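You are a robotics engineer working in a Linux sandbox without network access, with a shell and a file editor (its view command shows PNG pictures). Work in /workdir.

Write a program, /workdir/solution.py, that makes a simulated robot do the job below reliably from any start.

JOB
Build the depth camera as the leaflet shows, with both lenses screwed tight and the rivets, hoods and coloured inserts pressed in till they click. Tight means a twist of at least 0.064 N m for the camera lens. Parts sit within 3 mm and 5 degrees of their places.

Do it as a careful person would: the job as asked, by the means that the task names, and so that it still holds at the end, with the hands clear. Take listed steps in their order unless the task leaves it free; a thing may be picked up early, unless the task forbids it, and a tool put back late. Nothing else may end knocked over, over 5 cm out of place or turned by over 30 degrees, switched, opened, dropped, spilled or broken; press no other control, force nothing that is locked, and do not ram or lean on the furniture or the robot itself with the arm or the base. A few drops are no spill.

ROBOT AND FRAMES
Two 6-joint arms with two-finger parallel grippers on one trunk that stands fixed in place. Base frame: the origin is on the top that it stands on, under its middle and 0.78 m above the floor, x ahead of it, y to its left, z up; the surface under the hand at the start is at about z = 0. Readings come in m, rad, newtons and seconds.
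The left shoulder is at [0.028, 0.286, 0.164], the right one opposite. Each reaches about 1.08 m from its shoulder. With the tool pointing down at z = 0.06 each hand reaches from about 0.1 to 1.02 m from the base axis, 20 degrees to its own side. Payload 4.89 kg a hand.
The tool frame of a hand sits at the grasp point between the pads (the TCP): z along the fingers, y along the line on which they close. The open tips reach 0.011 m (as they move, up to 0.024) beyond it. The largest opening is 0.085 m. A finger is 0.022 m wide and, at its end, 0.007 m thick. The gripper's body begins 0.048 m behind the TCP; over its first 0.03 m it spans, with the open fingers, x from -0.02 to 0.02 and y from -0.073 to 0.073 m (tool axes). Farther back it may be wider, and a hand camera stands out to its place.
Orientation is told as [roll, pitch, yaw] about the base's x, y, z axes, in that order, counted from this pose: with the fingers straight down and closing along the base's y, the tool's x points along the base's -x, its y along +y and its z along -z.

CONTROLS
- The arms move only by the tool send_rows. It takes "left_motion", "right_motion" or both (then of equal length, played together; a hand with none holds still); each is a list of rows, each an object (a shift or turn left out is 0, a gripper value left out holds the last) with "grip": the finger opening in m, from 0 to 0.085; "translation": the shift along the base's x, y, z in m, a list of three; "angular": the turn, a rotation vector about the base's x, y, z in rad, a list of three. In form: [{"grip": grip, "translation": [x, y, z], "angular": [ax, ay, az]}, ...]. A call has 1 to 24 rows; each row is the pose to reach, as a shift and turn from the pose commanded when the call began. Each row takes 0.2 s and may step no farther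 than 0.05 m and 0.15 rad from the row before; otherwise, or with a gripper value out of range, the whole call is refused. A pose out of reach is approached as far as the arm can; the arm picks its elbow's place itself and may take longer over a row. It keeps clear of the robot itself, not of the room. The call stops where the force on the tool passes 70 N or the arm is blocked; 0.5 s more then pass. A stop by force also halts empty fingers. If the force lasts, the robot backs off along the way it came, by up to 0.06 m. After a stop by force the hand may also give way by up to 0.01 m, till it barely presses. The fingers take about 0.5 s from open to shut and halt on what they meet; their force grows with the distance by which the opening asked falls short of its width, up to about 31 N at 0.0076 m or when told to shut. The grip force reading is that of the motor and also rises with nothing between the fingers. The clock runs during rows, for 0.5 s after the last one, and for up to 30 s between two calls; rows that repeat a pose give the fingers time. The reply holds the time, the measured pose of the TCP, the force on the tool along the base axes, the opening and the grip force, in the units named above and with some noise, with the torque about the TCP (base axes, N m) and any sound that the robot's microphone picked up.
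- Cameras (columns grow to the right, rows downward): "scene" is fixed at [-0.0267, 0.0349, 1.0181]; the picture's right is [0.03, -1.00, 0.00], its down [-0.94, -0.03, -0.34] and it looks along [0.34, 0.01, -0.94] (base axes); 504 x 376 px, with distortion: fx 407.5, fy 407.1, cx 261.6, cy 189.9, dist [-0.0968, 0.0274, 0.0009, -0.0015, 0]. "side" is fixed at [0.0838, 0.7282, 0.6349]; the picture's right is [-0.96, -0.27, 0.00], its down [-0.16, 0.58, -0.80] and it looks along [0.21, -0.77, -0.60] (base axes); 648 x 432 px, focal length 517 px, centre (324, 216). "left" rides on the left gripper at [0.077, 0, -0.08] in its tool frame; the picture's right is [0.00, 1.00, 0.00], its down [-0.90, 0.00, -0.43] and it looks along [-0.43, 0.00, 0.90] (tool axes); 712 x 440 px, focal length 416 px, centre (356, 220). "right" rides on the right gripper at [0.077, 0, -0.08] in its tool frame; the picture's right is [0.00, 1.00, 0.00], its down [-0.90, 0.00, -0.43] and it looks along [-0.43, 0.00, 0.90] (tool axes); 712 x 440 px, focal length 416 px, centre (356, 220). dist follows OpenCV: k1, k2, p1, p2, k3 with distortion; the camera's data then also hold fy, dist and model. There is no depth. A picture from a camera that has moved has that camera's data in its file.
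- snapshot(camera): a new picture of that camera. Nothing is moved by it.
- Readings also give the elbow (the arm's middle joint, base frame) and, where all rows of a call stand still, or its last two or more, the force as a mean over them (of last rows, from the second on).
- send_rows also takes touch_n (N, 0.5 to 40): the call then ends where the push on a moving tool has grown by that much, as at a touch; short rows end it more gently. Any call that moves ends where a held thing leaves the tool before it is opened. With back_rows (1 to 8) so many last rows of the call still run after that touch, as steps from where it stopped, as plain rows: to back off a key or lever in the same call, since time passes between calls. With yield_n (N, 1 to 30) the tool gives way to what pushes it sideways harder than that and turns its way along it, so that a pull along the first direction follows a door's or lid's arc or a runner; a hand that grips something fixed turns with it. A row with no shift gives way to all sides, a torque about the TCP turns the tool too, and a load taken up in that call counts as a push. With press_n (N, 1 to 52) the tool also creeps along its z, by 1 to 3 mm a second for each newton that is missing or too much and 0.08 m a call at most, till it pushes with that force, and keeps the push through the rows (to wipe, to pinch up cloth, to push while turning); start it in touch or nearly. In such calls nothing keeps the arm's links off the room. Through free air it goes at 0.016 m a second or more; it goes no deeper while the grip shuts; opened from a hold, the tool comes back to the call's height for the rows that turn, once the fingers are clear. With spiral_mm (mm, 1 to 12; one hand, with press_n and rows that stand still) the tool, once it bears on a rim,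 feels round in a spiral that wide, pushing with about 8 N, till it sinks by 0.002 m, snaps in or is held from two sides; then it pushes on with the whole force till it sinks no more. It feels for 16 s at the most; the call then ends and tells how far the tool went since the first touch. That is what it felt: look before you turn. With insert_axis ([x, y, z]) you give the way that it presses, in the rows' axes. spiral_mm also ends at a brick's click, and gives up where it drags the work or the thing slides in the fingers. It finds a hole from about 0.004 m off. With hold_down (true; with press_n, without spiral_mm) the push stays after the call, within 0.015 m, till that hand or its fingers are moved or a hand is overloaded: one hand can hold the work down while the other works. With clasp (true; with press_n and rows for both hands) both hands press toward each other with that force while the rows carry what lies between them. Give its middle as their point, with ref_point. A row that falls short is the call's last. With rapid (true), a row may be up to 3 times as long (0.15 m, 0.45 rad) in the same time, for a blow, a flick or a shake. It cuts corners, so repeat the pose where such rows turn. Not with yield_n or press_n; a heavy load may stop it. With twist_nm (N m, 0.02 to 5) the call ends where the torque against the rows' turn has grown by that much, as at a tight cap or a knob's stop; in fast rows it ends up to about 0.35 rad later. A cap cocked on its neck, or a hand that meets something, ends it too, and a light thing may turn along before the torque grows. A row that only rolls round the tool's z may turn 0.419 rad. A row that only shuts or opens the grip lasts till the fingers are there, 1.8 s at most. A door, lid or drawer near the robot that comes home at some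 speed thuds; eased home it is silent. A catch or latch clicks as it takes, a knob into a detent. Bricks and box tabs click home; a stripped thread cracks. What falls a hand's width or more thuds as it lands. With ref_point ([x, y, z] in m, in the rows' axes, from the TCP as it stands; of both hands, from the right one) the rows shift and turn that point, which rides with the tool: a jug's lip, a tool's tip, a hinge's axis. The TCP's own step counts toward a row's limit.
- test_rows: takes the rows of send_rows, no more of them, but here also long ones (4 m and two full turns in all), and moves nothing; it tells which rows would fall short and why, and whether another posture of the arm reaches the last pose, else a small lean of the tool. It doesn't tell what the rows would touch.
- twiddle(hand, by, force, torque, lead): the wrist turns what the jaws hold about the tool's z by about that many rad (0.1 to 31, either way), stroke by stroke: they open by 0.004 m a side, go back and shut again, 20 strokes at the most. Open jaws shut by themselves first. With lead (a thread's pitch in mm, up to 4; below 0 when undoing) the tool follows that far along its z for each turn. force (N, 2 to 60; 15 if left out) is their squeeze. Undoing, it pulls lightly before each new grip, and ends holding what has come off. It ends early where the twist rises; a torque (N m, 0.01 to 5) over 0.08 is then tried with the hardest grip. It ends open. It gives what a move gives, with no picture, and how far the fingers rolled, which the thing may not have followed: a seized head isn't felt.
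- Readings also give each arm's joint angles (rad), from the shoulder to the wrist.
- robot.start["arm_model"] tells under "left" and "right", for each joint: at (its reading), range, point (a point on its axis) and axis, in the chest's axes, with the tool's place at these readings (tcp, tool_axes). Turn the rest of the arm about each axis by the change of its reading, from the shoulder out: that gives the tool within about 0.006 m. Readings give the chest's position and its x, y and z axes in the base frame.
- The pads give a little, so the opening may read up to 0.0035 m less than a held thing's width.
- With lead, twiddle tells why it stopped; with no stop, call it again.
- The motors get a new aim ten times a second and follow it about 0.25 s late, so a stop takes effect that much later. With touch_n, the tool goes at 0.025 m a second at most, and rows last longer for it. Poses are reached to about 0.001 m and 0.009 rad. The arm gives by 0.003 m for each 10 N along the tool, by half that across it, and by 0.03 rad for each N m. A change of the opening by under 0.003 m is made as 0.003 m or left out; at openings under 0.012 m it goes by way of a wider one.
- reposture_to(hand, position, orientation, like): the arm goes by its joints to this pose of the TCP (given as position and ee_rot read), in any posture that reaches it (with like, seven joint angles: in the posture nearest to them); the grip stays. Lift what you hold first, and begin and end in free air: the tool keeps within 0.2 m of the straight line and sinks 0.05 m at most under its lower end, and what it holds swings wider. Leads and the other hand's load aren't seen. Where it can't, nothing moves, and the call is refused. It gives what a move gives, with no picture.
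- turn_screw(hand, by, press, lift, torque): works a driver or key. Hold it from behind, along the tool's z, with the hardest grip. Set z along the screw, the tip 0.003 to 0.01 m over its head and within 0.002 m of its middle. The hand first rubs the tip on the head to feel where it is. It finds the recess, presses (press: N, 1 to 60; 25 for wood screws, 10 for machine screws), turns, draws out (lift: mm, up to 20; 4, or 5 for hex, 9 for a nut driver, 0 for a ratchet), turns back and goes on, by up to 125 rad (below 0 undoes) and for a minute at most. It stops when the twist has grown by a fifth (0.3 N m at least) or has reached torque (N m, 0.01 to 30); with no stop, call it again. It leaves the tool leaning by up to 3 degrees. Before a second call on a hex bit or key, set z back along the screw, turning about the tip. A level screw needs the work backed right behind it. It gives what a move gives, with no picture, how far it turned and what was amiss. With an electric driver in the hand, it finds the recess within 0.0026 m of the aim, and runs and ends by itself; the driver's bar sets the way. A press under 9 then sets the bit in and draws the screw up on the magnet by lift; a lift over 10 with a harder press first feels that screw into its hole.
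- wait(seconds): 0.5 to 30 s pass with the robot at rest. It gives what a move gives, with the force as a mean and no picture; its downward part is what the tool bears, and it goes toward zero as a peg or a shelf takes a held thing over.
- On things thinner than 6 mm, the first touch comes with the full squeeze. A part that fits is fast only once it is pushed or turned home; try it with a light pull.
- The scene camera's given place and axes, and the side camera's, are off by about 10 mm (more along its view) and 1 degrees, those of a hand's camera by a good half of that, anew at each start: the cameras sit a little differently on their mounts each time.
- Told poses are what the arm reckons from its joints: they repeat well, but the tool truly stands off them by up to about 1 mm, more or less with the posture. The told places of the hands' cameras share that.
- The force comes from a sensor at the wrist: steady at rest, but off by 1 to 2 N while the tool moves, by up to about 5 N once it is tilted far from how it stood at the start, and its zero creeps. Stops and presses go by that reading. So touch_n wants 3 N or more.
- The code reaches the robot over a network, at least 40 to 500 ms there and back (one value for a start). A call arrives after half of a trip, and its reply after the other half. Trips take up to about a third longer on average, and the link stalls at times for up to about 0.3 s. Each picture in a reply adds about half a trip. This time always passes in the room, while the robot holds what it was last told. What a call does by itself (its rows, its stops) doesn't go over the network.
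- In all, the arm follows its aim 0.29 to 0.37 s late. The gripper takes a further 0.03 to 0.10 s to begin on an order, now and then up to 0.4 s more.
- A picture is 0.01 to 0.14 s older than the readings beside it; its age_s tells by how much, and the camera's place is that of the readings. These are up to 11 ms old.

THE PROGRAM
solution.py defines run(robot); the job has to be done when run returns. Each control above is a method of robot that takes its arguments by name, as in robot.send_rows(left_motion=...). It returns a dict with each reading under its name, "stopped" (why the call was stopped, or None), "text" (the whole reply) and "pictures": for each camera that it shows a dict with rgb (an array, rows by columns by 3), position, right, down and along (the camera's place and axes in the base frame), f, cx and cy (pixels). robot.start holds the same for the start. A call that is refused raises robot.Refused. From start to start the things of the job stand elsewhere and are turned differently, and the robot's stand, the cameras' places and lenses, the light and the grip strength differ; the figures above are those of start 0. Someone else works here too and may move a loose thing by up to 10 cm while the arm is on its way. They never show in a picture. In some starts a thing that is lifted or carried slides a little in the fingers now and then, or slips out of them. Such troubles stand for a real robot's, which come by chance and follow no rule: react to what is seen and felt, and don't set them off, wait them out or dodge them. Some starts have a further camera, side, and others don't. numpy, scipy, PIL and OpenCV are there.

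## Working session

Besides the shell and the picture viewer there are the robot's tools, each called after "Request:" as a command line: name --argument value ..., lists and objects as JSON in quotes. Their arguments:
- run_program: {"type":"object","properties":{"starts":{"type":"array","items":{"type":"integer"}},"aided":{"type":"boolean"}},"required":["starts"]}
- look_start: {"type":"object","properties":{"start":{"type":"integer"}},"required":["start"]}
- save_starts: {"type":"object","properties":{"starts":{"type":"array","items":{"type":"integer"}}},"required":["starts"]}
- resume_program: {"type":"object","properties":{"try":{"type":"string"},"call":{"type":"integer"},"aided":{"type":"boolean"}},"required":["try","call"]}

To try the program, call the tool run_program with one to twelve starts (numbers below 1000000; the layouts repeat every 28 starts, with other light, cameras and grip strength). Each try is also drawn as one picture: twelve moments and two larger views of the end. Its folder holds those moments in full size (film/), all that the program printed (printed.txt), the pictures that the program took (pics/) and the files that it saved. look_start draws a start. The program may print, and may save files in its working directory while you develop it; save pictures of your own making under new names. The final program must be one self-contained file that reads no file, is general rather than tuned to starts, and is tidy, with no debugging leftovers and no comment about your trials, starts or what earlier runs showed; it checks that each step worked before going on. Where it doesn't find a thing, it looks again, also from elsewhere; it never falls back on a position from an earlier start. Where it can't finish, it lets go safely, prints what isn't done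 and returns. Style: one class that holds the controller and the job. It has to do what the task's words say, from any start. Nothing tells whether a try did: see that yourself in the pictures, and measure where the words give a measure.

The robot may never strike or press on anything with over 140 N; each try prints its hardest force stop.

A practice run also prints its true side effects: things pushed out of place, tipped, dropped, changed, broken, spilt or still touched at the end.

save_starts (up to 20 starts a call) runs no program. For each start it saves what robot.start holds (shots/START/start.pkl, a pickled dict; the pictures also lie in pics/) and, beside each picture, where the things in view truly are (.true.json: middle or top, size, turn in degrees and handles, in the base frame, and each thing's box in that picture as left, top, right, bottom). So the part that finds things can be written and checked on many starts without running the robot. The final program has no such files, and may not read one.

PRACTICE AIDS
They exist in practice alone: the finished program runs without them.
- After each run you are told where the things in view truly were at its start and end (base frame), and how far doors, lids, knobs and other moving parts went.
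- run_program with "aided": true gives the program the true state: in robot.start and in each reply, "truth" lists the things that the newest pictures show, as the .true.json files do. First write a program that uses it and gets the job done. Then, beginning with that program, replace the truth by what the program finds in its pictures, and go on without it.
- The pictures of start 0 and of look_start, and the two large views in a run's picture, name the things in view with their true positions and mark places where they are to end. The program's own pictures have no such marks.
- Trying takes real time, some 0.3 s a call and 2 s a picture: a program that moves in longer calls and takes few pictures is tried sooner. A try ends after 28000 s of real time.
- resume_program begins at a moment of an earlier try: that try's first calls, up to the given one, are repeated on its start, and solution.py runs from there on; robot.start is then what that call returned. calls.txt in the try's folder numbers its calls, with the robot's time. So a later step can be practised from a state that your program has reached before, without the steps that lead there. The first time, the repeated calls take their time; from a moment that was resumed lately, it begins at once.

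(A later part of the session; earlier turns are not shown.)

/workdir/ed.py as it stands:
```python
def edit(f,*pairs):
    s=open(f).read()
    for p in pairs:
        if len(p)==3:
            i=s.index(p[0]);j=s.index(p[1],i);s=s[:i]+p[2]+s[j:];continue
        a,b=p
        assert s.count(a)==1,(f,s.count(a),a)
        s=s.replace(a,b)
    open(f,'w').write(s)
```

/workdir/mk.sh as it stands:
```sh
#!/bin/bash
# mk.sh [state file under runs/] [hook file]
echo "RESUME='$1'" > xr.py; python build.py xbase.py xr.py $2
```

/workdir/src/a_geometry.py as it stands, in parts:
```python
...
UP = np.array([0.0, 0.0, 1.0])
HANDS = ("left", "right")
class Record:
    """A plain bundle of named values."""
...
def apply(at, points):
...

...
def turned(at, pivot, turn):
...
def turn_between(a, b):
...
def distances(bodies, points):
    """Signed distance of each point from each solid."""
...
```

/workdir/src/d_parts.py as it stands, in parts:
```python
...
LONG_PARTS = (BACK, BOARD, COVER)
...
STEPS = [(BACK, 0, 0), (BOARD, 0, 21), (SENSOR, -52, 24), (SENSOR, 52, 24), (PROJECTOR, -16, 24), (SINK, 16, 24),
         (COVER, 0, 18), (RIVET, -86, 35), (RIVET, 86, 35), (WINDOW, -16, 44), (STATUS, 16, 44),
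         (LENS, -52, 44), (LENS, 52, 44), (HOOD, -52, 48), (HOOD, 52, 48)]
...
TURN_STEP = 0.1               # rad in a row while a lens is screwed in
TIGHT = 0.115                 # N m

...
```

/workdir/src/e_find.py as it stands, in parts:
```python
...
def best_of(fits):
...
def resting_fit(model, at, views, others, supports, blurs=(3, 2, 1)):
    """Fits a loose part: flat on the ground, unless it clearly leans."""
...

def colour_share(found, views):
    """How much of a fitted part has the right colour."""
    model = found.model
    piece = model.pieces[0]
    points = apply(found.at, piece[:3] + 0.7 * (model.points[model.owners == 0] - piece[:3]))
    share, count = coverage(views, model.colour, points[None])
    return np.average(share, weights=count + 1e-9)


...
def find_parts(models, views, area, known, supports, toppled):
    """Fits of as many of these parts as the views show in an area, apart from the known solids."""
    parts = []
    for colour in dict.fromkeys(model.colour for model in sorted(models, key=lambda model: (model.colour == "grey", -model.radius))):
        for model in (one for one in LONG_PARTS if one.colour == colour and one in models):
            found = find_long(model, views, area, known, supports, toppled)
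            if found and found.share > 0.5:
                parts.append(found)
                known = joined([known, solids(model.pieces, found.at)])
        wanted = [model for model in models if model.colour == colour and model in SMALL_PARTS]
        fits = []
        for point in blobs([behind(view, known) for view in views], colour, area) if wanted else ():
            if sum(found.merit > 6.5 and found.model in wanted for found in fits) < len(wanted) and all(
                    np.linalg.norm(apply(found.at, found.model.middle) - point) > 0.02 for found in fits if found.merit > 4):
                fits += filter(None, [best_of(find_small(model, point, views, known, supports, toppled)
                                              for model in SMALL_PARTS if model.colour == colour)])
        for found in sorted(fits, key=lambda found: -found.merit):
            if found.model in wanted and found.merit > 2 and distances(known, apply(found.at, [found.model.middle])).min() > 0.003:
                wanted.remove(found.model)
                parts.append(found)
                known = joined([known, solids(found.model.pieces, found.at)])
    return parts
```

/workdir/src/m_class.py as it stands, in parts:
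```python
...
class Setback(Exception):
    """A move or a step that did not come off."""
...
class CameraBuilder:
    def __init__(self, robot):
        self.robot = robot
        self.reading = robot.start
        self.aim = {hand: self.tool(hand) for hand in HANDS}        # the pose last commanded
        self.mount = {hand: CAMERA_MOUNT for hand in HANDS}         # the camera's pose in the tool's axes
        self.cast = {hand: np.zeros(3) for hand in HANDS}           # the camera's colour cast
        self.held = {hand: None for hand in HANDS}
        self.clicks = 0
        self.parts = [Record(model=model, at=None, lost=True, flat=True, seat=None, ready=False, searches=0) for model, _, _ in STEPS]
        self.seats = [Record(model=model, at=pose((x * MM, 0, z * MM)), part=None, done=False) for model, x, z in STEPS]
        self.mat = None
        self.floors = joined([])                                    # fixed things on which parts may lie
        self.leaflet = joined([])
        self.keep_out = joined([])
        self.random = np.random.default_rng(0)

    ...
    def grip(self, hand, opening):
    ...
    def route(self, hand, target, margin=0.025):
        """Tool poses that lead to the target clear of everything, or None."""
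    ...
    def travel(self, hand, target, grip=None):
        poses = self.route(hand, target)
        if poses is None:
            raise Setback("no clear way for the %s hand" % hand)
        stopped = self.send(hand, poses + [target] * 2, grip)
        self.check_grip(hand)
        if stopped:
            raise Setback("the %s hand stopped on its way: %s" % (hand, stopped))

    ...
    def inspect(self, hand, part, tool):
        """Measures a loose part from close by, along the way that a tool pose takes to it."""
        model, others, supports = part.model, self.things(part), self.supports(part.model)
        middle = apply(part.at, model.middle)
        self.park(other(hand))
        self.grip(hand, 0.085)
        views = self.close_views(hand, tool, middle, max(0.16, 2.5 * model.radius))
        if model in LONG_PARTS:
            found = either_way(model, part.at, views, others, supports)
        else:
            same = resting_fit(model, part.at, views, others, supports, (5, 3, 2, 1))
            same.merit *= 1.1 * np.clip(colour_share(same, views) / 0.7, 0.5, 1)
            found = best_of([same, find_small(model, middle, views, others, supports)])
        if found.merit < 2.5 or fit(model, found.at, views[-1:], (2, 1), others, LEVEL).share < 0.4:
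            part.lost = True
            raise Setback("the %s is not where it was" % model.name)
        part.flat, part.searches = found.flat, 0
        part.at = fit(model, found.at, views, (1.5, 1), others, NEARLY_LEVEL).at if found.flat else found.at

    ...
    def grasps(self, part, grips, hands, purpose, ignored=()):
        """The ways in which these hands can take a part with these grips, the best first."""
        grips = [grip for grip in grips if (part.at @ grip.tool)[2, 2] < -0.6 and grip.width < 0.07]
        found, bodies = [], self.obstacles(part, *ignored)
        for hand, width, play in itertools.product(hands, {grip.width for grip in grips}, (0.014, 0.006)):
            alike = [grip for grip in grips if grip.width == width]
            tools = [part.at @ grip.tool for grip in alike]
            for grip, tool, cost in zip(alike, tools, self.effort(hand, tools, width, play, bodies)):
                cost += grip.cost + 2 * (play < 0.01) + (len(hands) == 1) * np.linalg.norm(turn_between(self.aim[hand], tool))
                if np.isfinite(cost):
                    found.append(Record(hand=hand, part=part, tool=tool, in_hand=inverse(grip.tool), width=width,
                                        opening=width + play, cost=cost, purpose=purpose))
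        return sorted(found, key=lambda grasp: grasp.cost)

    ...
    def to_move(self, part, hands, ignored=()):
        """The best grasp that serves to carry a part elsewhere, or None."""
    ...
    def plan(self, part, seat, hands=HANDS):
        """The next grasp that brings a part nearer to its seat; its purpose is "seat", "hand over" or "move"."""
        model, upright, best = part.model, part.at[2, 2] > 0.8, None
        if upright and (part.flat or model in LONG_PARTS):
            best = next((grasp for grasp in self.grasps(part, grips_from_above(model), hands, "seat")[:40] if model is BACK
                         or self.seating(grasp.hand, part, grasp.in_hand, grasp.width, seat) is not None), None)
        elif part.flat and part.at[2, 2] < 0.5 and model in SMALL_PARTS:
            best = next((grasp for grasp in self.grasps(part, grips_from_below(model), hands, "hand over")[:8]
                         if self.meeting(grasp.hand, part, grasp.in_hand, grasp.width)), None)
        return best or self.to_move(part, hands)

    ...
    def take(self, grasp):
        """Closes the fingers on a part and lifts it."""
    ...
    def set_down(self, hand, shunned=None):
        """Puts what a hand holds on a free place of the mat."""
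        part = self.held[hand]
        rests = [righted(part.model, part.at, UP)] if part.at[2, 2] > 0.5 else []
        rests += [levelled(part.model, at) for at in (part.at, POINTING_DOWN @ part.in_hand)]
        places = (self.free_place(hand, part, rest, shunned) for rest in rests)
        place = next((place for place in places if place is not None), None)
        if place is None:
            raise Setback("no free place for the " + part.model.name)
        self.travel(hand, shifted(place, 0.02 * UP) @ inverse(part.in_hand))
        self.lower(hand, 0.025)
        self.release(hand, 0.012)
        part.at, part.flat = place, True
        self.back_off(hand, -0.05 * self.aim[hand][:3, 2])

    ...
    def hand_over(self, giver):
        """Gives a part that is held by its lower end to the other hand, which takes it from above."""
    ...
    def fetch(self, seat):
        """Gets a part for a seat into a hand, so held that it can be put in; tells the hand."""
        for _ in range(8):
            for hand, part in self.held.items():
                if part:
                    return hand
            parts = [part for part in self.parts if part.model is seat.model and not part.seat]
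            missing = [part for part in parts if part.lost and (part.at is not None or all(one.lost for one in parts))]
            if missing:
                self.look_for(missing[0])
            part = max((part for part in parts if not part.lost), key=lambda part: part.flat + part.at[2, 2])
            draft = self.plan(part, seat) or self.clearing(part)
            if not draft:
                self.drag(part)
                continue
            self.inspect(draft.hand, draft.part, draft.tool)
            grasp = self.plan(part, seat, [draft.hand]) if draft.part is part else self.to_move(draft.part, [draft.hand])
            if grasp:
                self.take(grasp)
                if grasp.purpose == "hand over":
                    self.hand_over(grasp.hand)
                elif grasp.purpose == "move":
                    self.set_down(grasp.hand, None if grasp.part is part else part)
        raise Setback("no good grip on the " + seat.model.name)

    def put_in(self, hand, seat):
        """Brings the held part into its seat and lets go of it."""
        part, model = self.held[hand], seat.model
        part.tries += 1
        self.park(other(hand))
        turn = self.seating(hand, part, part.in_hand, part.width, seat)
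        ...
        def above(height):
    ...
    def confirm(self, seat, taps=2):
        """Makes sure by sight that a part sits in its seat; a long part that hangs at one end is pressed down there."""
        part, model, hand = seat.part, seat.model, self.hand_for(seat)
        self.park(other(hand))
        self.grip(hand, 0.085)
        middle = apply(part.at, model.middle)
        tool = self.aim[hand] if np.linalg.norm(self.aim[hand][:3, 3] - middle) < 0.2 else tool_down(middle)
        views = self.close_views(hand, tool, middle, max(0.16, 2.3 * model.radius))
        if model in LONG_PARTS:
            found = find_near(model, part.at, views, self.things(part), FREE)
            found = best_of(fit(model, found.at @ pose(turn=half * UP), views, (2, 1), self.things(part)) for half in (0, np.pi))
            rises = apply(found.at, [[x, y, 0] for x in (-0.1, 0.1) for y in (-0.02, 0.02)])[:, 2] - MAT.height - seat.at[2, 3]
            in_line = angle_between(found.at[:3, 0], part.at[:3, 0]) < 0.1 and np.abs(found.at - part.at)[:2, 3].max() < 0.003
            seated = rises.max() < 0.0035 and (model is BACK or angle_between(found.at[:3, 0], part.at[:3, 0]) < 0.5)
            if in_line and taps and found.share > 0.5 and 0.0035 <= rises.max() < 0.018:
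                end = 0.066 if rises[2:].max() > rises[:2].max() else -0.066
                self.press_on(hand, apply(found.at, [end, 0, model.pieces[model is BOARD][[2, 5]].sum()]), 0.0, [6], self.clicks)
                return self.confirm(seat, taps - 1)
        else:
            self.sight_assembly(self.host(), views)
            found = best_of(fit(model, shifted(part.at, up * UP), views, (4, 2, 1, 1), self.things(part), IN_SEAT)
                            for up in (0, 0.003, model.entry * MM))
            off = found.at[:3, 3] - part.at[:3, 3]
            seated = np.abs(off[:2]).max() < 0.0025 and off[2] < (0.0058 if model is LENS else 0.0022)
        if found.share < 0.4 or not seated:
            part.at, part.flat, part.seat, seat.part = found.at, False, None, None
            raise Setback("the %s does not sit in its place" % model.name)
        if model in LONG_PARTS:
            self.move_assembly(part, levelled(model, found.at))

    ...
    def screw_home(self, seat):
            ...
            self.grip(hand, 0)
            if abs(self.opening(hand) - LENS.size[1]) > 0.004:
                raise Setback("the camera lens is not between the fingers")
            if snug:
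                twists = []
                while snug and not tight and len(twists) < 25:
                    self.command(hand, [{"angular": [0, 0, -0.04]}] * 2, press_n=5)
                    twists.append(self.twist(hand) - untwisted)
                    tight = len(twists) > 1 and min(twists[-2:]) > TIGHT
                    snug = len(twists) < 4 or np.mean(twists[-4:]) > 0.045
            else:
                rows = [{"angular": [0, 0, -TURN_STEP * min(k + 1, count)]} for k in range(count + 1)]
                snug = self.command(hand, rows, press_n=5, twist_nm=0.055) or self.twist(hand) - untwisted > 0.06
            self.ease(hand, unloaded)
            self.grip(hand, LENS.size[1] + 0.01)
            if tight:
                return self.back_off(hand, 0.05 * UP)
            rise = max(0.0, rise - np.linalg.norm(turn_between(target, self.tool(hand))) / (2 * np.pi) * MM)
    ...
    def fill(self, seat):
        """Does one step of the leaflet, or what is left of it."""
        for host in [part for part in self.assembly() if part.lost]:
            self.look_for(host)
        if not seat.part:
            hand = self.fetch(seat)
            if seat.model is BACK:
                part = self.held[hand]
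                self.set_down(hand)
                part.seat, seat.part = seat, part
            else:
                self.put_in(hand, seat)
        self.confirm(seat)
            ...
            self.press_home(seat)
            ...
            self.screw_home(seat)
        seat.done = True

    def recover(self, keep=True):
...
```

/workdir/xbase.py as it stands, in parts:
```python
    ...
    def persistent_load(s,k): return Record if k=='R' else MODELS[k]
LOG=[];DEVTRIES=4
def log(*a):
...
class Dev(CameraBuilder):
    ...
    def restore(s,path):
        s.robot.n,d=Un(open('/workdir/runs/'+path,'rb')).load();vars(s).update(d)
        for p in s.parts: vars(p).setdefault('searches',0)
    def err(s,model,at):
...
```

```bash
cd /workdir && cat > e1.py <<'E'
from ed import edit
edit('src/m_class.py',
("""        poses = self.route(hand, target)
        if poses is None:
            raise Setback("no clear way""","""        poses = self.route(hand, target)
        if poses is None and grip is not None:
            self.grip(hand, grip)
            poses = self.route(hand, target)
        if poses is None:
            raise Setback("no clear way"""),
("""        self.clicks = 0
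        self.parts = [Record(model=model, at=None, lost=True, flat=True, seat=None, ready=False, searches=0) for model, _, _ in STEPS]
""","""        self.misses = {hand: 0 for hand in HANDS}                   # failed grasps in the present step
        self.clicks = 0
        self.parts = [Record(model=model, at=None, lost=True, flat=True, seat=None, ready=False, searches=0, misfits=0)
                      for model, _, _ in STEPS]
"""),
("""            same = resting_fit(model, part.at, views, others, supports, (5, 3, 2, 1))
            same.merit""","""            same = best_of(resting_fit(model, at, views, others, supports, (5, 3, 2, 1)) for at in leanings(model, part.at))
            same.merit"""),
("""                cost += grip.cost + 2 * (play < 0.01) + (len(hands) == 1) * np.linalg.norm(turn_between(self.aim[hand], tool))
""","""                cost += grip.cost + 2 * (play < 0.01) + self.misses[hand] * (1.5 + self.random.random())
                cost += (len(hands) == 1) * np.linalg.norm(turn_between(self.aim[hand], tool))
"""),
("""        if upright and (part.flat or model in LONG_PARTS):
            best""","""        if part.misfits > 1:
            best = self.to_move(part, hands)
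        if best:
            return best
        if upright and (part.flat or model in LONG_PARTS):
            best"""),
("        part.at, part.flat = place, True\n","        part.at, part.flat, part.misfits = place, True, 0\n"),
("""            part.at, part.flat, part.seat, seat.part = found.at, False, None, None
""","""            part.at, part.flat, part.seat, seat.part = found.at, False, None, None
            part.misfits += 1
"""),
("""            self.inspect(draft.hand, draft.part, draft.tool)
            grasp =""","""        raise Setback("no good grip on""","""            try:
                self.inspect(draft.hand, draft.part, draft.tool)
                grasp = self.plan(part, seat, [draft.hand]) if draft.part is part else self.to_move(draft.part, [draft.hand])
                if not grasp:
                    self.misses[draft.hand] += 1
                    continue
                self.take(grasp)
            except Setback:
                self.misses[draft.hand] += 1
                raise
            if grasp.purpose == "hand over":
                self.hand_over(grasp.hand)
            elif grasp.purpose == "move":
                self.set_down(grasp.hand, None if grasp.part is part else part)
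"""),
("        seat.done = True\n","        seat.done, self.misses = True, {hand: 0 for hand in HANDS}\n"),
)
edit('src/e_find.py',
("def colour_share(",'''def leanings(model, at):
    """A pose of a small part, and for a square one those that lean to each side from it but look alike from above."""
    axes = (*at[:3, :2].T, *-at[:3, :2].T) if model.symmetry else ()
    return [at] + [turned(at, apply(at, model.height * UP), 0.38 * axis) for axis in axes]


def colour_share('''),
("            if found.model in wanted and found.merit > 2 and distances(known, apply(found.at, [found.model.middle])).min() > 0.003:\n",
"""            apart = distances(known, apply(found.at, [found.model.middle])).min() > 0.003
            if found.model in wanted and apart and found.merit > (2 if colour == "grey" else 0.3):
"""))
edit('xbase.py',("for p in s.parts: vars(p).setdefault('searches',0)","for p in s.parts: vars(p).setdefault('searches',0);vars(p).setdefault('misfits',0)"))
E
python e1.py; cat > xh.py <<'E'
def hook(b):
    b.seats=b.seats[:7]
E
./mk.sh 037_start17/state_5.pkl xh.py; grep -n "def plan" -A16 src/m_class.py
```

```text
2020 lines
539:    def plan(self, part, seat, hands=HANDS):
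540-        """The next grasp that brings a part nearer to its seat; its purpose is "seat", "hand over" or "move"."""
541-        model, upright, best = part.model, part.at[2, 2] > 0.8, None
542-        if part.misfits > 1:
543-            best = self.to_move(part, hands)
544-        if best:
545-            return best
546-        if upright and (part.flat or model in LONG_PARTS):
547-            best = next((grasp for grasp in self.grasps(part, grips_from_above(model), hands, "seat")[:40] if model is BACK
548-                         or self.seating(grasp.hand, part, grasp.in_hand, grasp.width, seat) is not None), None)
549-        elif part.flat and part.at[2, 2] < 0.5 and model in SMALL_PARTS:
550-            best = next((grasp for grasp in self.grasps(part, grips_from_below(model), hands, "hand over")[:8]
551-                         if self.meeting(grasp.hand, part, grasp.in_hand, grasp.width)), None)
552-        return best or self.to_move(part, hands)
553-
554-    def clearing(self, part):
555-        """A grasp on a loose neighbour that is in the way of the fingers that would take a part; or None."""
```

Request:
resume_program --try "037_start17" --call 287 --aided true

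```text
start 17: the program ran to its end; ended at 674 s after 85 calls; force stops 0; side effects: none; picture: runs/039_start17/film.png
truly, at the start (base frame, m): camera back middle [0.219, -0.053, 0.026], turned -62.0 degrees; circuit board middle [0.432, 0.102, 0.018], turned -90.0 degrees; image sensor middle [0.269, 0.247, 0.015], turned -77.0 degrees; image sensor middle [0.336, 0.195, 0.015], turned 161.0 degrees; dot projector middle [0.415, 0.335, 0.009], turned -6.0 degrees; heat sink middle [0.202, 0.269, 0.011], turned -172.0 degrees; camera cover middle [0.444, -0.164, 0.023], turned 90.0 degrees; push rivet middle [0.309, -0.342, 0.014], turned -64.0 degrees; camera lens middle [0.371, -0.128, 0.021], turned -163.0 degrees; lens hood middle [0.34, 0.245, 0.023], turned -159.0 degrees; push rivet middle [0.349, -0.077, 0.014], turned -42.0 degrees; camera lens middle [0.361, -0.248, 0.021], turned -114.0 degrees; lens hood middle [0.213, -0.214, 0.023], turned 21.0 degrees; projector window middle [0.382, 0.11, 0.014], turned 19.0 degrees; status lens middle [0.306, -0.217, 0.012], turned 110.0 degrees; letter r middle [0.641, -0.304, 0.072], turned -101.0 degrees
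truly, at the end (base frame, m): camera back middle [0.262, -0.054, 0.027], turned 90.0 degrees; circuit board middle [0.263, -0.055, 0.031], turned 90.0 degrees; image sensor middle [0.263, -0.107, 0.039], turned 0.0 degrees; image sensor middle [0.263, -0.003, 0.039], turned 0.0 degrees; dot projector middle [0.263, -0.071, 0.039], turned -34.0 degrees; heat sink middle [0.262, -0.039, 0.039], turned 90.0 degrees; camera cover middle [0.262, -0.054, 0.041], turned 90.0 degrees; push rivet middle [0.309, -0.343, 0.014], turned -64.0 degrees; camera lens middle [0.371, -0.128, 0.021], turned -163.0 degrees; lens hood middle [0.384, 0.195, 0.023], turned 179.0 degrees; push rivet middle [0.349, -0.077, 0.014], turned -42.0 degrees; camera lens middle [0.361, -0.248, 0.021], turned -114.0 degrees; lens hood middle [0.213, -0.214, 0.023], turned 21.0 degrees; projector window middle [0.382, 0.11, 0.014], turned 19.0 degrees; status lens middle [0.306, -0.217, 0.012], turned 110.0 degrees
The depth camera is built.
calls 372 t 673.5 cpu 12
```

```bash
cd /workdir && cut -c1-170 runs/039_start17/log.txt; grep -h -A9 "untwisted" runs/037_start{8,4,14,15,19}/log.txt | grep -v "twist_nm\|inspect\|take\|host\|hold\|checkpoint" | sed -e 's/.*Mz //; s/  *$//' | tr '\n' ' ' | sed 's/--/\n/g; s/[0-9]* [0-9]*   screwed/OK/g'
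```

```text
287 523 == checkpoint 5
294 532   inspect r heat sink TILTED share 0.88 moved [1.9 0.2 4. ] err[-0.9  0.   1.9] tilt 23/25
294 532   take move r cost 2.6 lean 0.40 open 28/42
301 552      cmd r {'touch_n': 4} [272.2 122.4  37.8] F [-0.2  0.5  1.2] Mz -0.01  15  ;  
303 556   set down heat sink [271.5 122.4   6. ] z[0.0, 0.0, 1.0] yaw7.7
311 570   inspect l heat sink flat share 0.82 moved [ 0.2  0.5 -0.1] err[-0.3 -0.2 -0.6] tilt 0/0
311 570   take seat l cost -0.6 lean 0.00 open 28/42
322 590    host board 3 shares [0.77, 0.82] moved [-0.3  0.5 -0.1] err[-0.7  0.2  0.5] tilt 0/0
322 590    hold [ 0.   0.  -0.2] dip 0.0 after err[0.2 0.3 0.2] tilt 0/0
330 603      cmd l {'touch_n': 4} [262.2 -39.   62.2] F [-0.4 -0.4  0.9] Mz 0.03  9  ;  
330 603    release at [ 0.   0.3 -0.2] F [-0.4 -0.4  0.9]
339 612    host board 3 shares [0.75, 0.83] moved [-0.1  0.  -0.3] err[-0.7  0.2  0.2] tilt 0/0
339 612    confirm share 0.89 [-0.   0.1 -0. ] err[ 0.4  0.2 -0.3] tilt 0/0
339 612 == checkpoint 6
347 628   inspect r camera cover flat share 0.76 moved [0.1 0.1 0.9] err[ 0.1 -0.1 -0.4] tilt 0/0
347 628   take seat r cost -0.3 lean 0.00 open 56/70
356 644    host  back 2 shares [0.66, 0.72, 0.53] moved [-0.4  0.   0.6] err[-0.1 -0.7  1. ] tilt 0/0
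356 644    hold [-0.3 -0.   0.2] dip 0.4 after err[ 0.3 -0.5 -0.3] tilt 0/0
362 658      cmd r {'touch_n': 4} [262.2 -53.   55.8] F [-1.  -0.1 -0.7] Mz -0.02  24  ;  
362 658    release at [ 0.7 -0.4 -0.9] F [-1.  -0.1 -0.7]
371 668    confirm share 0.74/0.71 [262.  -54.3  23.6] z[0.008, -0.002, 1.0] yaw90.0 err[ 0.2 -0.3 -0.4] tilt 0/0
u0.000 0.09 0.1 0.11 0.12 0.13 OK 
 u0.020 0.08 0.09 0.1 0.12 0.13 0.14 0.12 0.24 0.5 
 u-0.020 0.05 0.06 0.06 0.08 0.1 0.11 OK 
 u-0.017 0.06 0.06 0.07 0.08 0.09 0.1 0.1 OK 
 u-0.010 0.08 0.08 0.11 0.11 OK 
 u0.007 0.07 0.08 0.09 0.1 0.1 0.12 0.13 0.12 0.42 
 u-0.015 0.06 0.07 0.09 0.07 0.1 0.1 0.11 0.1 0.11 
 u-0.018 0.08 0.09 0.1 0.1 OK 800 1474    closed 34.8 for 36.0 
 u-0.007 0.07 0.08 0.08 0.1 0.1 0.11 0.12 OK 
 u0.003 0.08 0.07 0.11 0.1 0.1 0.11 0.1 0.25 0.58 
```

```bash
cd /workdir && cat > e1.py <<'E'
from ed import edit
edit('src/m_class.py',
("                    tight = len(twists) > 1 and min(twists[-2:]) > TIGHT\n",
 "                    tight = twists[-1] > 1.6 * TIGHT or (len(twists) > 2 and np.mean(twists[-3:]) > TIGHT)\n"),
("""        model, upright, best = part.model, part.at[2, 2] > 0.8, None
        if part.misfits > 1:
            best = self.to_move(part, hands)
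        if best:
            return best
        if upright and""","""        model, upright = part.model, part.at[2, 2] > 0.8
        best = self.to_move(part, hands) if part.misfits > 1 else None      # put down afresh, it comes to rest level
        if best:
            return best
        if upright and"""))
edit('src/d_parts.py',("TIGHT = 0.115                 # N m","TIGHT = 0.1                   # N m: the 0.064 asked for, with room for friction and the sensor's noise"))
edit('xbase.py',("DEVTRIES=4","DEVTRIES=6"))
E
python e1.py; ./mk.sh; rm -f runs/02*/views.pkl; df -h /workdir | tail -1
```

```text
2016 lines
/dev/vda        252G  2.1G   80G   3% /
```

Request:
run_program --starts '[21,22,23,24,25,26,27,1,12]' --aided true

```text
start 21: the program ran to its end; ended at 1628 s after 843 calls; force stops 0; side effects: none; picture: runs/040_start21/film.png
truly, at the start (base frame, m): camera back middle [0.205, 0.02, 0.025], turned 20.0 degrees; circuit board middle [0.432, 0.102, 0.018], turned -90.0 degrees; image sensor middle [0.279, 0.319, 0.013], turned 159.0 degrees; image sensor middle [0.222, 0.252, 0.015], turned 178.0 degrees; dot projector middle [0.264, 0.255, 0.015], turned 0.0 degrees; heat sink middle [0.373, 0.076, 0.015], turned 79.0 degrees; camera cover middle [0.374, -0.147, 0.023], turned 179.0 degrees; push rivet middle [0.408, -0.237, 0.019], turned -171.0 degrees; camera lens middle [0.329, 0.111, 0.021], turned 5.0 degrees; lens hood middle [0.369, 0.215, 0.023], turned 26.0 degrees; push rivet middle [0.438, -0.009, 0.019], turned 104.0 degrees; camera lens middle [0.41, -0.322, 0.021], turned 39.0 degrees; lens hood middle [0.481, -0.307, 0.021], turned -122.0 degrees; projector window middle [0.347, 0.287, 0.014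], turned -173.0 degrees; status lens middle [0.392, -0.041, 0.012], turned -88.0 degrees; camera leaflet middle [0.575, 0.175, 0.133], turned -90.0 degrees
truly, at the end (base frame, m): camera back middle [0.253, 0.055, 0.027], turned 90.0 degrees; circuit board middle [0.253, 0.056, 0.031], turned 90.0 degrees; image sensor middle [0.253, 0.108, 0.039], turned -91.0 degrees; image sensor middle [0.253, 0.004, 0.039], turned 89.0 degrees; dot projector middle [0.253, 0.039, 0.039], turned 90.0 degrees; heat sink middle [0.253, 0.071, 0.039], turned 89.0 degrees; camera cover middle [0.253, 0.055, 0.041], turned 90.0 degrees; push rivet middle [0.253, 0.141, 0.053], turned -129.0 degrees; camera lens middle [0.253, 0.107, 0.065], turned 98.0 degrees; lens hood middle [0.253, 0.003, 0.07], turned 116.0 degrees; push rivet middle [0.253, -0.031, 0.053], turned 76.0 degrees; camera lens middle [0.253, 0.003, 0.065], turned 137.0 degrees; lens hood middle [0.253, 0.107, 0.07], turned 147.0 degrees; projector window middle [0.253, 0.039, 0.057], turned 96.0 degrees; status lens middle [0.253, 0.071, 0.057], turned 10.0 degrees
The depth camera is built.
calls 843 t 1627.6 cpu 119

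start 22: the program ran to its end; ended at 1746 s after 939 calls; force stops 0; side effects: none; picture: runs/040_start22/film.png
truly, at the start (base frame, m): camera back middle [0.232, 0.082, 0.027], turned -90.0 degrees; circuit board middle [0.382, 0.202, 0.018], turned -90.0 degrees; image sensor middle [0.286, 0.387, 0.015], turned -53.0 degrees; image sensor middle [0.369, 0.334, 0.015], turned -166.0 degrees; dot projector middle [0.139, 0.146, 0.009], turned -92.0 degrees; heat sink middle [0.22, 0.352, 0.015], turned -148.0 degrees; camera cover middle [0.417, -0.055, 0.023], turned 83.0 degrees; push rivet middle [0.288, 0.129, 0.019], turned 80.0 degrees; camera lens middle [0.358, -0.225, 0.021], turned -60.0 degrees; lens hood middle [0.165, 0.368, 0.023], turned 164.0 degrees; push rivet middle [0.364, -0.007, 0.019], turned -10.0 degrees; camera lens middle [0.32, -0.08, 0.021], turned -3.0 degrees; lens hood middle [0.153, -0.125, 0.021], turned -47.0 degrees; projector window middle [0.302, 0.156, 0.014], turned -44.0 degrees; status lens middle [0.41, -0.231, 0.012], turned 140.0 degrees; camera leaflet middle [0.525, 0.275, 0.133], turned -90.0 degrees
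truly, at the end (base frame, m): camera back middle [0.213, 0.198, 0.027], turned -90.0 degrees; circuit board middle [0.214, 0.197, 0.031], turned -90.0 degrees; image sensor middle [0.214, 0.145, 0.039], turned 180.0 degrees; image sensor middle [0.215, 0.249, 0.039], turned -90.0 degrees; heat sink middle [0.214, 0.181, 0.039], turned -90.0 degrees; camera cover middle [0.214, 0.197, 0.041], turned -90.0 degrees; push rivet middle [0.213, 0.112, 0.053], turned -34.0 degrees; camera lens middle [0.213, 0.145, 0.065], turned -146.0 degrees; lens hood middle [0.214, 0.249, 0.07], turned 103.0 degrees; push rivet middle [0.214, 0.284, 0.053], turned 175.0 degrees; camera lens middle [0.214, 0.249, 0.065], turned -88.0 degrees; lens hood middle [0.213, 0.145, 0.07], turned -137.0 degrees; projector window middle [0.214, 0.213, 0.057], turned -134.0 degrees; status lens middle [0.213, 0.181, 0.057], turned -10.0 degrees
Setback: no place to hand over the dot projector
Setback: the fingers met something on their way to the lens hood
Setback: the fingers met something on their way to the lens hood
Setback: the fingers met something on their way to the lens hood
The depth camera is built.
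calls 939 t 1745.7 cpu 176

start 23: the program ran to its end; ended at 1915 s after 955 calls; force stops 0; side effects: none; picture: runs/040_start23/film.png
truly, at the start (base frame, m): camera back middle [0.294, -0.043, 0.027], turned 91.0 degrees; circuit board middle [0.382, 0.052, 0.018], turned -90.0 degrees; image sensor middle [0.301, 0.14, 0.015], turned 110.0 degrees; image sensor middle [0.212, -0.143, 0.015], turned 164.0 degrees; dot projector middle [0.172, -0.015, 0.015], turned 9.0 degrees; heat sink middle [0.158, 0.041, 0.014], turned 100.0 degrees; camera cover middle [0.382, -0.193, 0.023], turned -90.0 degrees; push rivet middle [0.377, -0.348, 0.019], turned 162.0 degrees; camera lens middle [0.153, -0.151, 0.015], turned 29.0 degrees; lens hood middle [0.202, 0.249, 0.023], turned 102.0 degrees; push rivet middle [0.267, -0.37, 0.019], turned 52.0 degrees; camera lens middle [0.333, -0.425, 0.014], turned 0.0 degrees; lens hood middle [0.277, -0.202, 0.023], turned 164.0 degrees; projector window middle [0.349, 0.276, 0.009], turned 3.0 degrees; status lens middle [0.317, -0.263, 0.012], turned -174.0 degrees; letter r middle [0.591, -0.354, 0.072], turned -101.0 degrees
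truly, at the end (base frame, m): camera back middle [0.283, -0.013, 0.027], turned -90.0 degrees; circuit board middle [0.284, -0.014, 0.031], turned -90.0 degrees; image sensor middle [0.283, -0.066, 0.039], turned -180.0 degrees; image sensor middle [0.283, 0.038, 0.039], turned 90.0 degrees; dot projector middle [0.284, 0.002, 0.039], turned -111.0 degrees; heat sink middle [0.283, -0.03, 0.039], turned -90.0 degrees; camera cover middle [0.283, -0.013, 0.041], turned -90.0 degrees; push rivet middle [0.284, -0.099, 0.053], turned 138.0 degrees; camera lens middle [0.283, 0.039, 0.065], turned -55.0 degrees; lens hood middle [0.283, 0.039, 0.07], turned 27.0 degrees; push rivet middle [0.283, 0.073, 0.053], turned 129.0 degrees; camera lens middle [0.284, -0.065, 0.065], turned -75.0 degrees; lens hood middle [0.284, -0.065, 0.07], turned 74.0 degrees; projector window middle [0.283, 0.003, 0.057], turned -132.0 degrees; status lens middle [0.284, -0.029, 0.057], turned 7.0 degrees
Setback: the image sensor is not in the fingers
The depth camera is built.
calls 955 t 1914.7 cpu 492

start 24: the program ran to its end; ended at 1825 s after 842 calls; force stops 0; side effects: none; picture: runs/040_start24/film.png
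truly, at the start (base frame, m): camera back middle [0.322, 0.163, 0.027], turned 95.0 degrees; circuit board middle [0.432, 0.202, 0.018], turned -90.0 degrees; image sensor middle [0.219, 0.113, 0.015], turned -19.0 degrees; image sensor middle [0.221, 0.05, 0.015], turned -70.0 degrees; dot projector middle [0.202, 0.348, 0.009], turned -58.0 degrees; heat sink middle [0.215, -0.009, 0.015], turned -9.0 degrees; camera cover middle [0.432, -0.043, 0.023], turned -90.0 degrees; push rivet middle [0.322, -0.073, 0.019], turned -147.0 degrees; camera lens middle [0.304, -0.225, 0.021], turned 146.0 degrees; lens hood middle [0.205, 0.168, 0.022], turned 94.0 degrees; push rivet middle [0.337, -0.031, 0.019], turned -73.0 degrees; camera lens middle [0.221, -0.06, 0.021], turned 170.0 degrees; lens hood middle [0.464, -0.182, 0.023], turned 107.0 degrees; projector window middle [0.268, 0.372, 0.014], turned 150.0 degrees; status lens middle [0.347, -0.102, 0.012], turned -155.0 degrees; letter r middle [0.641, -0.204, 0.072], turned -101.0 degrees
truly, at the end (base frame, m): camera back middle [0.323, 0.125, 0.027], turned -90.0 degrees; circuit board middle [0.323, 0.125, 0.031], turned -90.0 degrees; image sensor middle [0.323, 0.177, 0.039], turned 90.0 degrees; image sensor middle [0.323, 0.073, 0.039], turned 0.0 degrees; dot projector middle [0.323, 0.141, 0.039], turned 33.0 degrees; heat sink middle [0.323, 0.109, 0.039], turned -90.0 degrees; camera cover middle [0.324, 0.125, 0.041], turned -90.0 degrees; push rivet middle [0.323, 0.211, 0.053], turned -18.0 degrees; camera lens middle [0.323, 0.073, 0.065], turned 51.0 degrees; lens hood middle [0.323, 0.073, 0.07], turned -176.0 degrees; push rivet middle [0.323, 0.039, 0.053], turned 88.0 degrees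; camera lens middle [0.324, 0.177, 0.065], turned 85.0 degrees; lens hood middle [0.324, 0.177, 0.07], turned 17.0 degrees; projector window middle [0.324, 0.141, 0.057], turned 57.0 degrees; status lens middle [0.324, 0.109, 0.057], turned 45.0 degrees
Setback: the camera lens is not where it was
The depth camera is built.
calls 842 t 1824.7 cpu 132

start 25: the program ran to its end; ended at 1437 s after 817 calls; force stops 0; side effects: none; picture: runs/040_start25/film.png
truly, at the start (base frame, m): camera back middle [0.222, 0.113, 0.026], turned 167.0 degrees; circuit board middle [0.382, 0.152, 0.018], turned -90.0 degrees; image sensor middle [0.229, 0.034, 0.015], turned 109.0 degrees; image sensor middle [0.356, 0.291, 0.015], turned 78.0 degrees; dot projector middle [0.164, 0.224, 0.015], turned -46.0 degrees; heat sink middle [0.288, 0.01, 0.015], turned 147.0 degrees; camera cover middle [0.382, -0.093, 0.023], turned -90.0 degrees; push rivet middle [0.236, -0.094, 0.014], turned -99.0 degrees; camera lens middle [0.232, -0.327, 0.014], turned -180.0 degrees; lens hood middle [0.187, 0.318, 0.023], turned -36.0 degrees; push rivet middle [0.176, -0.123, 0.014], turned 105.0 degrees; camera lens middle [0.169, -0.017, 0.021], turned 32.0 degrees; lens hood middle [0.287, -0.286, 0.023], turned 115.0 degrees; projector window middle [0.318, 0.332, 0.014], turned 33.0 degrees; status lens middle [0.271, -0.053, 0.012], turned -1.0 degrees; camera leaflet middle [0.525, 0.225, 0.133], turned -90.0 degrees
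truly, at the end (base frame, m): camera back middle [0.273, 0.186, 0.027], turned -90.0 degrees; circuit board middle [0.273, 0.186, 0.031], turned -90.0 degrees; image sensor middle [0.274, 0.238, 0.039], turned 0.0 degrees; image sensor middle [0.273, 0.134, 0.039], turned 180.0 degrees; dot projector middle [0.274, 0.202, 0.039], turned -122.0 degrees; heat sink middle [0.273, 0.17, 0.039], turned 90.0 degrees; camera cover middle [0.273, 0.186, 0.041], turned -90.0 degrees; push rivet middle [0.273, 0.272, 0.053], turned 17.0 degrees; camera lens middle [0.273, 0.134, 0.065], turned -173.0 degrees; lens hood middle [0.273, 0.134, 0.07], turned 38.0 degrees; push rivet middle [0.273, 0.1, 0.053], turned -148.0 degrees; camera lens middle [0.273, 0.238, 0.065], turned -75.0 degrees; lens hood middle [0.273, 0.238, 0.07], turned 24.0 degrees; projector window middle [0.273, 0.202, 0.057], turned 117.0 degrees; status lens middle [0.273, 0.17, 0.057], turned -155.0 degrees
The depth camera is built.
calls 817 t 1436.7 cpu 127

start 26: the program ran to its end; ended at 1523 s after 823 calls; force stops 0; side effects: none; picture: runs/040_start26/film.png
truly, at the start (base frame, m): camera back middle [0.212, -0.071, 0.025], turned -28.0 degrees; circuit board middle [0.432, 0.102, 0.018], turned -90.0 degrees; image sensor middle [0.272, 0.306, 0.015], turned -93.0 degrees; image sensor middle [0.265, 0.268, 0.015], turned 93.0 degrees; dot projector middle [0.355, 0.164, 0.015], turned 154.0 degrees; heat sink middle [0.381, 0.052, 0.015], turned 74.0 degrees; camera cover middle [0.432, -0.143, 0.023], turned -90.0 degrees; push rivet middle [0.374, -0.015, 0.019], turned -37.0 degrees; camera lens middle [0.306, -0.334, 0.021], turned -25.0 degrees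; lens hood middle [0.214, 0.059, 0.023], turned 84.0 degrees; push rivet middle [0.338, -0.304, 0.019], turned 147.0 degrees; camera lens middle [0.332, -0.221, 0.021], turned 94.0 degrees; lens hood middle [0.449, -0.361, 0.021], turned -176.0 degrees; projector window middle [0.38, 0.289, 0.014], turned 111.0 degrees; status lens middle [0.216, -0.187, 0.012], turned 84.0 degrees; letter w middle [0.659, -0.434, 0.072], turned -101.0 degrees
truly, at the end (base frame, m): camera back middle [0.303, -0.064, 0.027], turned 90.0 degrees; circuit board middle [0.303, -0.064, 0.031], turned 90.0 degrees; image sensor middle [0.302, -0.116, 0.039], turned -90.0 degrees; image sensor middle [0.303, -0.012, 0.039], turned 0.0 degrees; dot projector middle [0.303, -0.08, 0.039], turned -116.0 degrees; heat sink middle [0.303, -0.048, 0.039], turned -90.0 degrees; camera cover middle [0.303, -0.064, 0.041], turned 90.0 degrees; push rivet middle [0.303, -0.15, 0.053], turned 38.0 degrees; camera lens middle [0.302, -0.012, 0.065], turned -110.0 degrees; lens hood middle [0.303, -0.116, 0.07], turned 174.0 degrees; push rivet middle [0.302, 0.022, 0.053], turned 34.0 degrees; camera lens middle [0.303, -0.116, 0.065], turned -174.0 degrees; lens hood middle [0.302, -0.012, 0.07], turned 92.0 degrees; projector window middle [0.303, -0.08, 0.057], turned -159.0 degrees; status lens middle [0.303, -0.048, 0.057], turned -154.0 degrees
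Setback: the heat sink is not in the fingers
The depth camera is built.
calls 823 t 1523.0 cpu 127

start 27: the program ran to its end; ended at 1579 s after 884 calls; force stops 0; side effects: none; picture: runs/040_start27/film.png
truly, at the start (base frame, m): camera back middle [0.253, -0.056, 0.026], turned -177.0 degrees; circuit board middle [0.432, 0.052, 0.018], turned -90.0 degrees; image sensor middle [0.377, 0.103, 0.015], turned 119.0 degrees; image sensor middle [0.252, 0.223, 0.015], turned -75.0 degrees; dot projector middle [0.429, 0.202, 0.015], turned -163.0 degrees; heat sink middle [0.413, 0.267, 0.013], turned -120.0 degrees; camera cover middle [0.432, -0.193, 0.023], turned -90.0 degrees; push rivet middle [0.318, -0.324, 0.019], turned 32.0 degrees; camera lens middle [0.455, -0.355, 0.021], turned 117.0 degrees; lens hood middle [0.26, 0.095, 0.023], turned 125.0 degrees; push rivet middle [0.363, -0.214, 0.019], turned 144.0 degrees; camera lens middle [0.342, -0.173, 0.021], turned 81.0 degrees; lens hood middle [0.205, -0.403, 0.02], turned -43.0 degrees; projector window middle [0.197, 0.002, 0.009], turned -92.0 degrees; status lens middle [0.241, -0.222, 0.012], turned -68.0 degrees; camera leaflet middle [0.575, 0.125, 0.133], turned -90.0 degrees
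truly, at the end (base frame, m): camera back middle [0.273, -0.054, 0.027], turned -90.0 degrees; circuit board middle [0.274, -0.055, 0.031], turned -90.0 degrees; image sensor middle [0.273, -0.003, 0.039], turned 0.0 degrees; image sensor middle [0.274, -0.106, 0.039], turned -180.0 degrees; dot projector middle [0.274, -0.039, 0.039], turned 107.0 degrees; heat sink middle [0.274, -0.071, 0.039], turned 90.0 degrees; camera cover middle [0.274, -0.055, 0.041], turned -90.0 degrees; push rivet middle [0.273, 0.032, 0.053], turned -36.0 degrees; camera lens middle [0.274, -0.107, 0.065], turned 32.0 degrees; lens hood middle [0.274, -0.003, 0.07], turned 35.0 degrees; push rivet middle [0.274, -0.14, 0.053], turned 36.0 degrees; camera lens middle [0.274, -0.003, 0.065], turned -1.0 degrees; lens hood middle [0.274, -0.107, 0.07], turned 2.0 degrees; projector window middle [0.274, -0.039, 0.057], turned 112.0 degrees; status lens middle [0.274, -0.071, 0.057], turned -173.0 degrees
Setback: the circuit board is not in the fingers
The depth camera is built.
calls 884 t 1578.5 cpu 133

start 1: the program ran to its end; ended at 1652 s after 854 calls; force stops 0; side effects: none; picture: runs/040_start1/film.png
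truly, at the start (base frame, m): camera back middle [0.154, 0.029, 0.026], turned -112.0 degrees; circuit board middle [0.382, 0.002, 0.018], turned -90.0 degrees; image sensor middle [0.392, 0.129, 0.015], turned 160.0 degrees; image sensor middle [0.297, 0.008, 0.015], turned -114.0 degrees; dot projector middle [0.163, -0.1, 0.015], turned 82.0 degrees; heat sink middle [0.3, -0.085, 0.015], turned 61.0 degrees; camera cover middle [0.384, -0.21, 0.023], turned 91.0 degrees; push rivet middle [0.187, -0.259, 0.019], turned -17.0 degrees; camera lens middle [0.171, -0.323, 0.021], turned -63.0 degrees; lens hood middle [0.291, 0.194, 0.023], turned 88.0 degrees; push rivet middle [0.121, -0.173, 0.008], turned 31.0 degrees; camera lens middle [0.398, -0.353, 0.021], turned 75.0 degrees; lens hood middle [0.423, -0.449, 0.02], turned -96.0 degrees; projector window middle [0.179, 0.207, 0.014], turned 142.0 degrees; camera leaflet middle [0.525, 0.075, 0.133], turned -90.0 degrees; letter r middle [0.591, -0.404, 0.072], turned -101.0 degrees
truly, at the end (base frame, m): camera back middle [0.213, 0.046, 0.027], turned 90.0 degrees; circuit board middle [0.213, 0.046, 0.031], turned 89.0 degrees; image sensor middle [0.212, -0.006, 0.039], turned 179.0 degrees; image sensor middle [0.213, 0.098, 0.039], turned -1.0 degrees; dot projector middle [0.212, 0.03, 0.039], turned 171.0 degrees; heat sink middle [0.213, 0.062, 0.039], turned 89.0 degrees; camera cover middle [0.213, 0.047, 0.041], turned 90.0 degrees; push rivet middle [0.213, 0.132, 0.053], turned 16.0 degrees; camera lens middle [0.213, 0.099, 0.065], turned -56.0 degrees; lens hood middle [0.212, -0.005, 0.07], turned 178.0 degrees; push rivet middle [0.212, -0.04, 0.053], turned -59.0 degrees; camera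 lens middle [0.212, -0.005, 0.065], turned -13.0 degrees; lens hood middle [0.213, 0.099, 0.07], turned -8.0 degrees; projector window middle [0.212, 0.031, 0.057], turned 50.0 degrees; status lens middle [0.213, 0.063, 0.057], turned -6.0 degrees
Setback: the image sensor is not in the fingers
The depth camera is built.
calls 854 t 1651.9 cpu 127

start 12: the program ran to its end; ended at 1579 s after 831 calls; force stops 1, the hardest at 70 N; side effects: none; picture: runs/040_start12/film.png
truly, at the start (base frame, m): camera back middle [0.263, -0.145, 0.027], turned -87.0 degrees; circuit board middle [0.406, -0.017, 0.018], turned -87.0 degrees; image sensor middle [0.248, -0.315, 0.015], turned 69.0 degrees; image sensor middle [0.298, 0.135, 0.015], turned 92.0 degrees; dot projector middle [0.271, -0.009, 0.015], turned -97.0 degrees; heat sink middle [0.331, -0.038, 0.015], turned -125.0 degrees; camera cover middle [0.349, -0.184, 0.023], turned -87.0 degrees; push rivet middle [0.454, -0.455, 0.019], turned 13.0 degrees; camera lens middle [0.207, -0.382, 0.021], turned -174.0 degrees; lens hood middle [0.237, 0.143, 0.023], turned -24.0 degrees; push rivet middle [0.386, -0.475, 0.008], turned -104.0 degrees; camera lens middle [0.446, -0.309, 0.021], turned 15.0 degrees; lens hood middle [0.433, -0.225, 0.023], turned 87.0 degrees; projector window middle [0.349, 0.221, 0.008], turned 43.0 degrees; status lens middle [0.284, -0.397, 0.012], turned 25.0 degrees; camera leaflet middle [0.575, 0.075, 0.133], turned -90.0 degrees
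truly, at the end (base frame, m): camera back middle [0.235, -0.153, 0.027], turned 93.0 degrees; circuit board middle [0.236, -0.152, 0.031], turned 93.0 degrees; image sensor middle [0.239, -0.204, 0.039], turned 93.0 degrees; image sensor middle [0.233, -0.1, 0.039], turned 3.0 degrees; dot projector middle [0.237, -0.168, 0.039], turned 176.0 degrees; heat sink middle [0.235, -0.136, 0.039], turned 93.0 degrees; camera cover middle [0.235, -0.153, 0.041], turned 93.0 degrees; push rivet middle [0.231, -0.067, 0.053], turned -160.0 degrees; camera lens middle [0.238, -0.205, 0.065], turned -107.0 degrees; lens hood middle [0.238, -0.205, 0.07], turned -112.0 degrees; push rivet middle [0.24, -0.239, 0.053], turned 147.0 degrees; camera lens middle [0.233, -0.101, 0.065], turned -68.0 degrees; lens hood middle [0.233, -0.101, 0.07], turned 0.0 degrees; projector window middle [0.236, -0.169, 0.057], turned -49.0 degrees; status lens middle [0.235, -0.137, 0.057], turned -154.0 degrees
Setback: the push rivet is not in the fingers
The depth camera is built.
calls 831 t 1578.7 cpu 143
```

```bash
cd /workdir; grep -n -i -B4 -A6 "70 N\|passed\|force on the tool\|blocked" runs/040_start12/log.txt | cut -c1-220 | head -40; echo ----; grep -B4 -A3 "SETBACK" runs/040_start22/log.txt | cut -c1-170; echo; grep "prepared\|look for\|found" runs/040_start23/log.txt
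```

```text
63-277 520    confirm share 0.76/0.73 [ 235.  -152.5   23.6] z[0.002, -0.001, 1.0] yaw93.1 err[ 1.   0.5 -0.4] tilt 0/0
64-277 520 == checkpoint 7
65-284 530   inspect r push rivet flat share 0.60 moved [ 0.3 -1.3  0.1] err[ 0.3 -1.   0.8] tilt 92/93
66-284 530   take move r cost 0.6 lean 0.03 open 16/30
67:288 538      cmd r {} [ 386.  -482.9   39.9] F [-1.2 -1.7  4.9] Mz -0.01  1  the force on the tool passed its limit at 70 N (the readings are from after the stop);  
68-288 538    closed 0.0 for 15.7
69-288 538 !! SETBACK 7 the push rivet is not in the fingers
70-290 541   look for push rivet
71-300 560   found [ 392.8 -461.8    8.8] z[-0.437, -0.899, -0.035] yaw40.1 err[ 0.5 -0.7  0.3] tilt 92/94 lost []
72-308 577   inspect r push rivet flat share 0.58 moved [-0.2 -0.1  0.2] err[ 0.3 -0.8  0.5] tilt 92/94
73-308 577   take move r cost 2.5 lean 0.03 open 16/30
----
191 343   set down dot projector [221.2  36.6  15. ] z[-1.0, 0.024, 0.0] yaw88.6
199 359   inspect r dot projector flat share 0.69 moved [ 0.4 -0.2 -0.4] err[-0.9  0.6 -0.4] tilt 90/90
199 359   take hand over r cost 1.5 lean 0.02 open 18/32
204 368   hand over
204 368 !! SETBACK 4 no place to hand over the dot projector
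206 374      cmd r {'touch_n': 4} [275.3  26.4  34.5] F [-0.3 -0.8  0.4] Mz -0.01  16  ;  
208 377   set down dot projector [271.2  26.6  15. ] z[-1.0, 0.022, 0.0] yaw88.7
216 392   inspect l dot projector flat share 0.79 moved [-0.   0.1  0.1] err[-0.3 -0.1  0.1] tilt 90/90
--
763 1379 == checkpoint 13
770 1388   inspect r lens hood flat share 0.67 moved [0.4 0.4 0. ] err[-0.4 -0.4  0.2] tilt 0/0
770 1388   take seat r cost 6.5 lean 0.40 open 36/50
773 1394      cmd r {'touch_n': 6} [171.4 363.2  59.4] F [-0.4 -0.5 -0.6] Mz -0.05 out of reach 
773 1394 !! SETBACK 13 the fingers met something on their way to the lens hood
775 1396   look for lens hood
786 1419   found [165.9 368.7   5.6] z[-0.0, -0.0, 1.0] yaw-0.0 err[-0.1 -0.3 -0.4] tilt 0/0 lost []
796 1457   inspect r lens hood flat share 0.67 moved [-0.5  0.1  0.2] err[-0.7 -0.1 -0.1] tilt 0/0
796 1457   take seat r cost 8.0 lean 0.40 open 36/50
799 1463      cmd r {'touch_n': 6} [171.3 362.6  61.2] F [-0.8 -0.9  0.5] Mz -0.06 out of reach 
799 1463 !! SETBACK 13 the fingers met something on their way to the lens hood
801 1466   look for lens hood
815 1508   found [166.  368.9   5.6] z[0.0, -0.0, 1.0] yaw0.0 err[ 0.  -0.1 -0.4] tilt 0/0 lost []
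822 1525   inspect r lens hood flat share 0.66 moved [-0.7 -0.1  0.6] err[-0.6 -0.2  0.2] tilt 0/0
822 1525   take seat r cost 10.7 lean 0.40 open 36/50
825 1531      cmd r {'touch_n': 6} [171.9 362.6  60.9] F [-0.5 -1.   0.2] Mz -0.07 out of reach 
825 1531 !! SETBACK 13 the fingers met something on their way to the lens hood
827 1534   look for lens hood
842 1578   found [165.7 368.9   6. ] z[-0.0, -0.0, 1.0] yaw0.1 err[-0.3 -0.1  0. ] tilt 0/0 lost []
849 1598   inspect r lens hood flat share 0.65 moved [-0.  -0.2  0.2] err[-0.3 -0.3  0.2] tilt 0/0

49 96 prepared, lost ['camera lens']
116 251   look for image sensor
127 272   found [224.4 110.8   6.1] z[-0.0, -0.0, 1.0] yaw17.9 err[ 0.4 -0.2  0.3] tilt 0/0 lost ['camera lens']
680 1320   look for camera lens
735 1470   found [ 333.2 -410.5   14.3] z[-0.019, -1.0, 0.0] yaw-109.0 err[-0.1 -0.5  0.3] tilt 90/90 lost []
```

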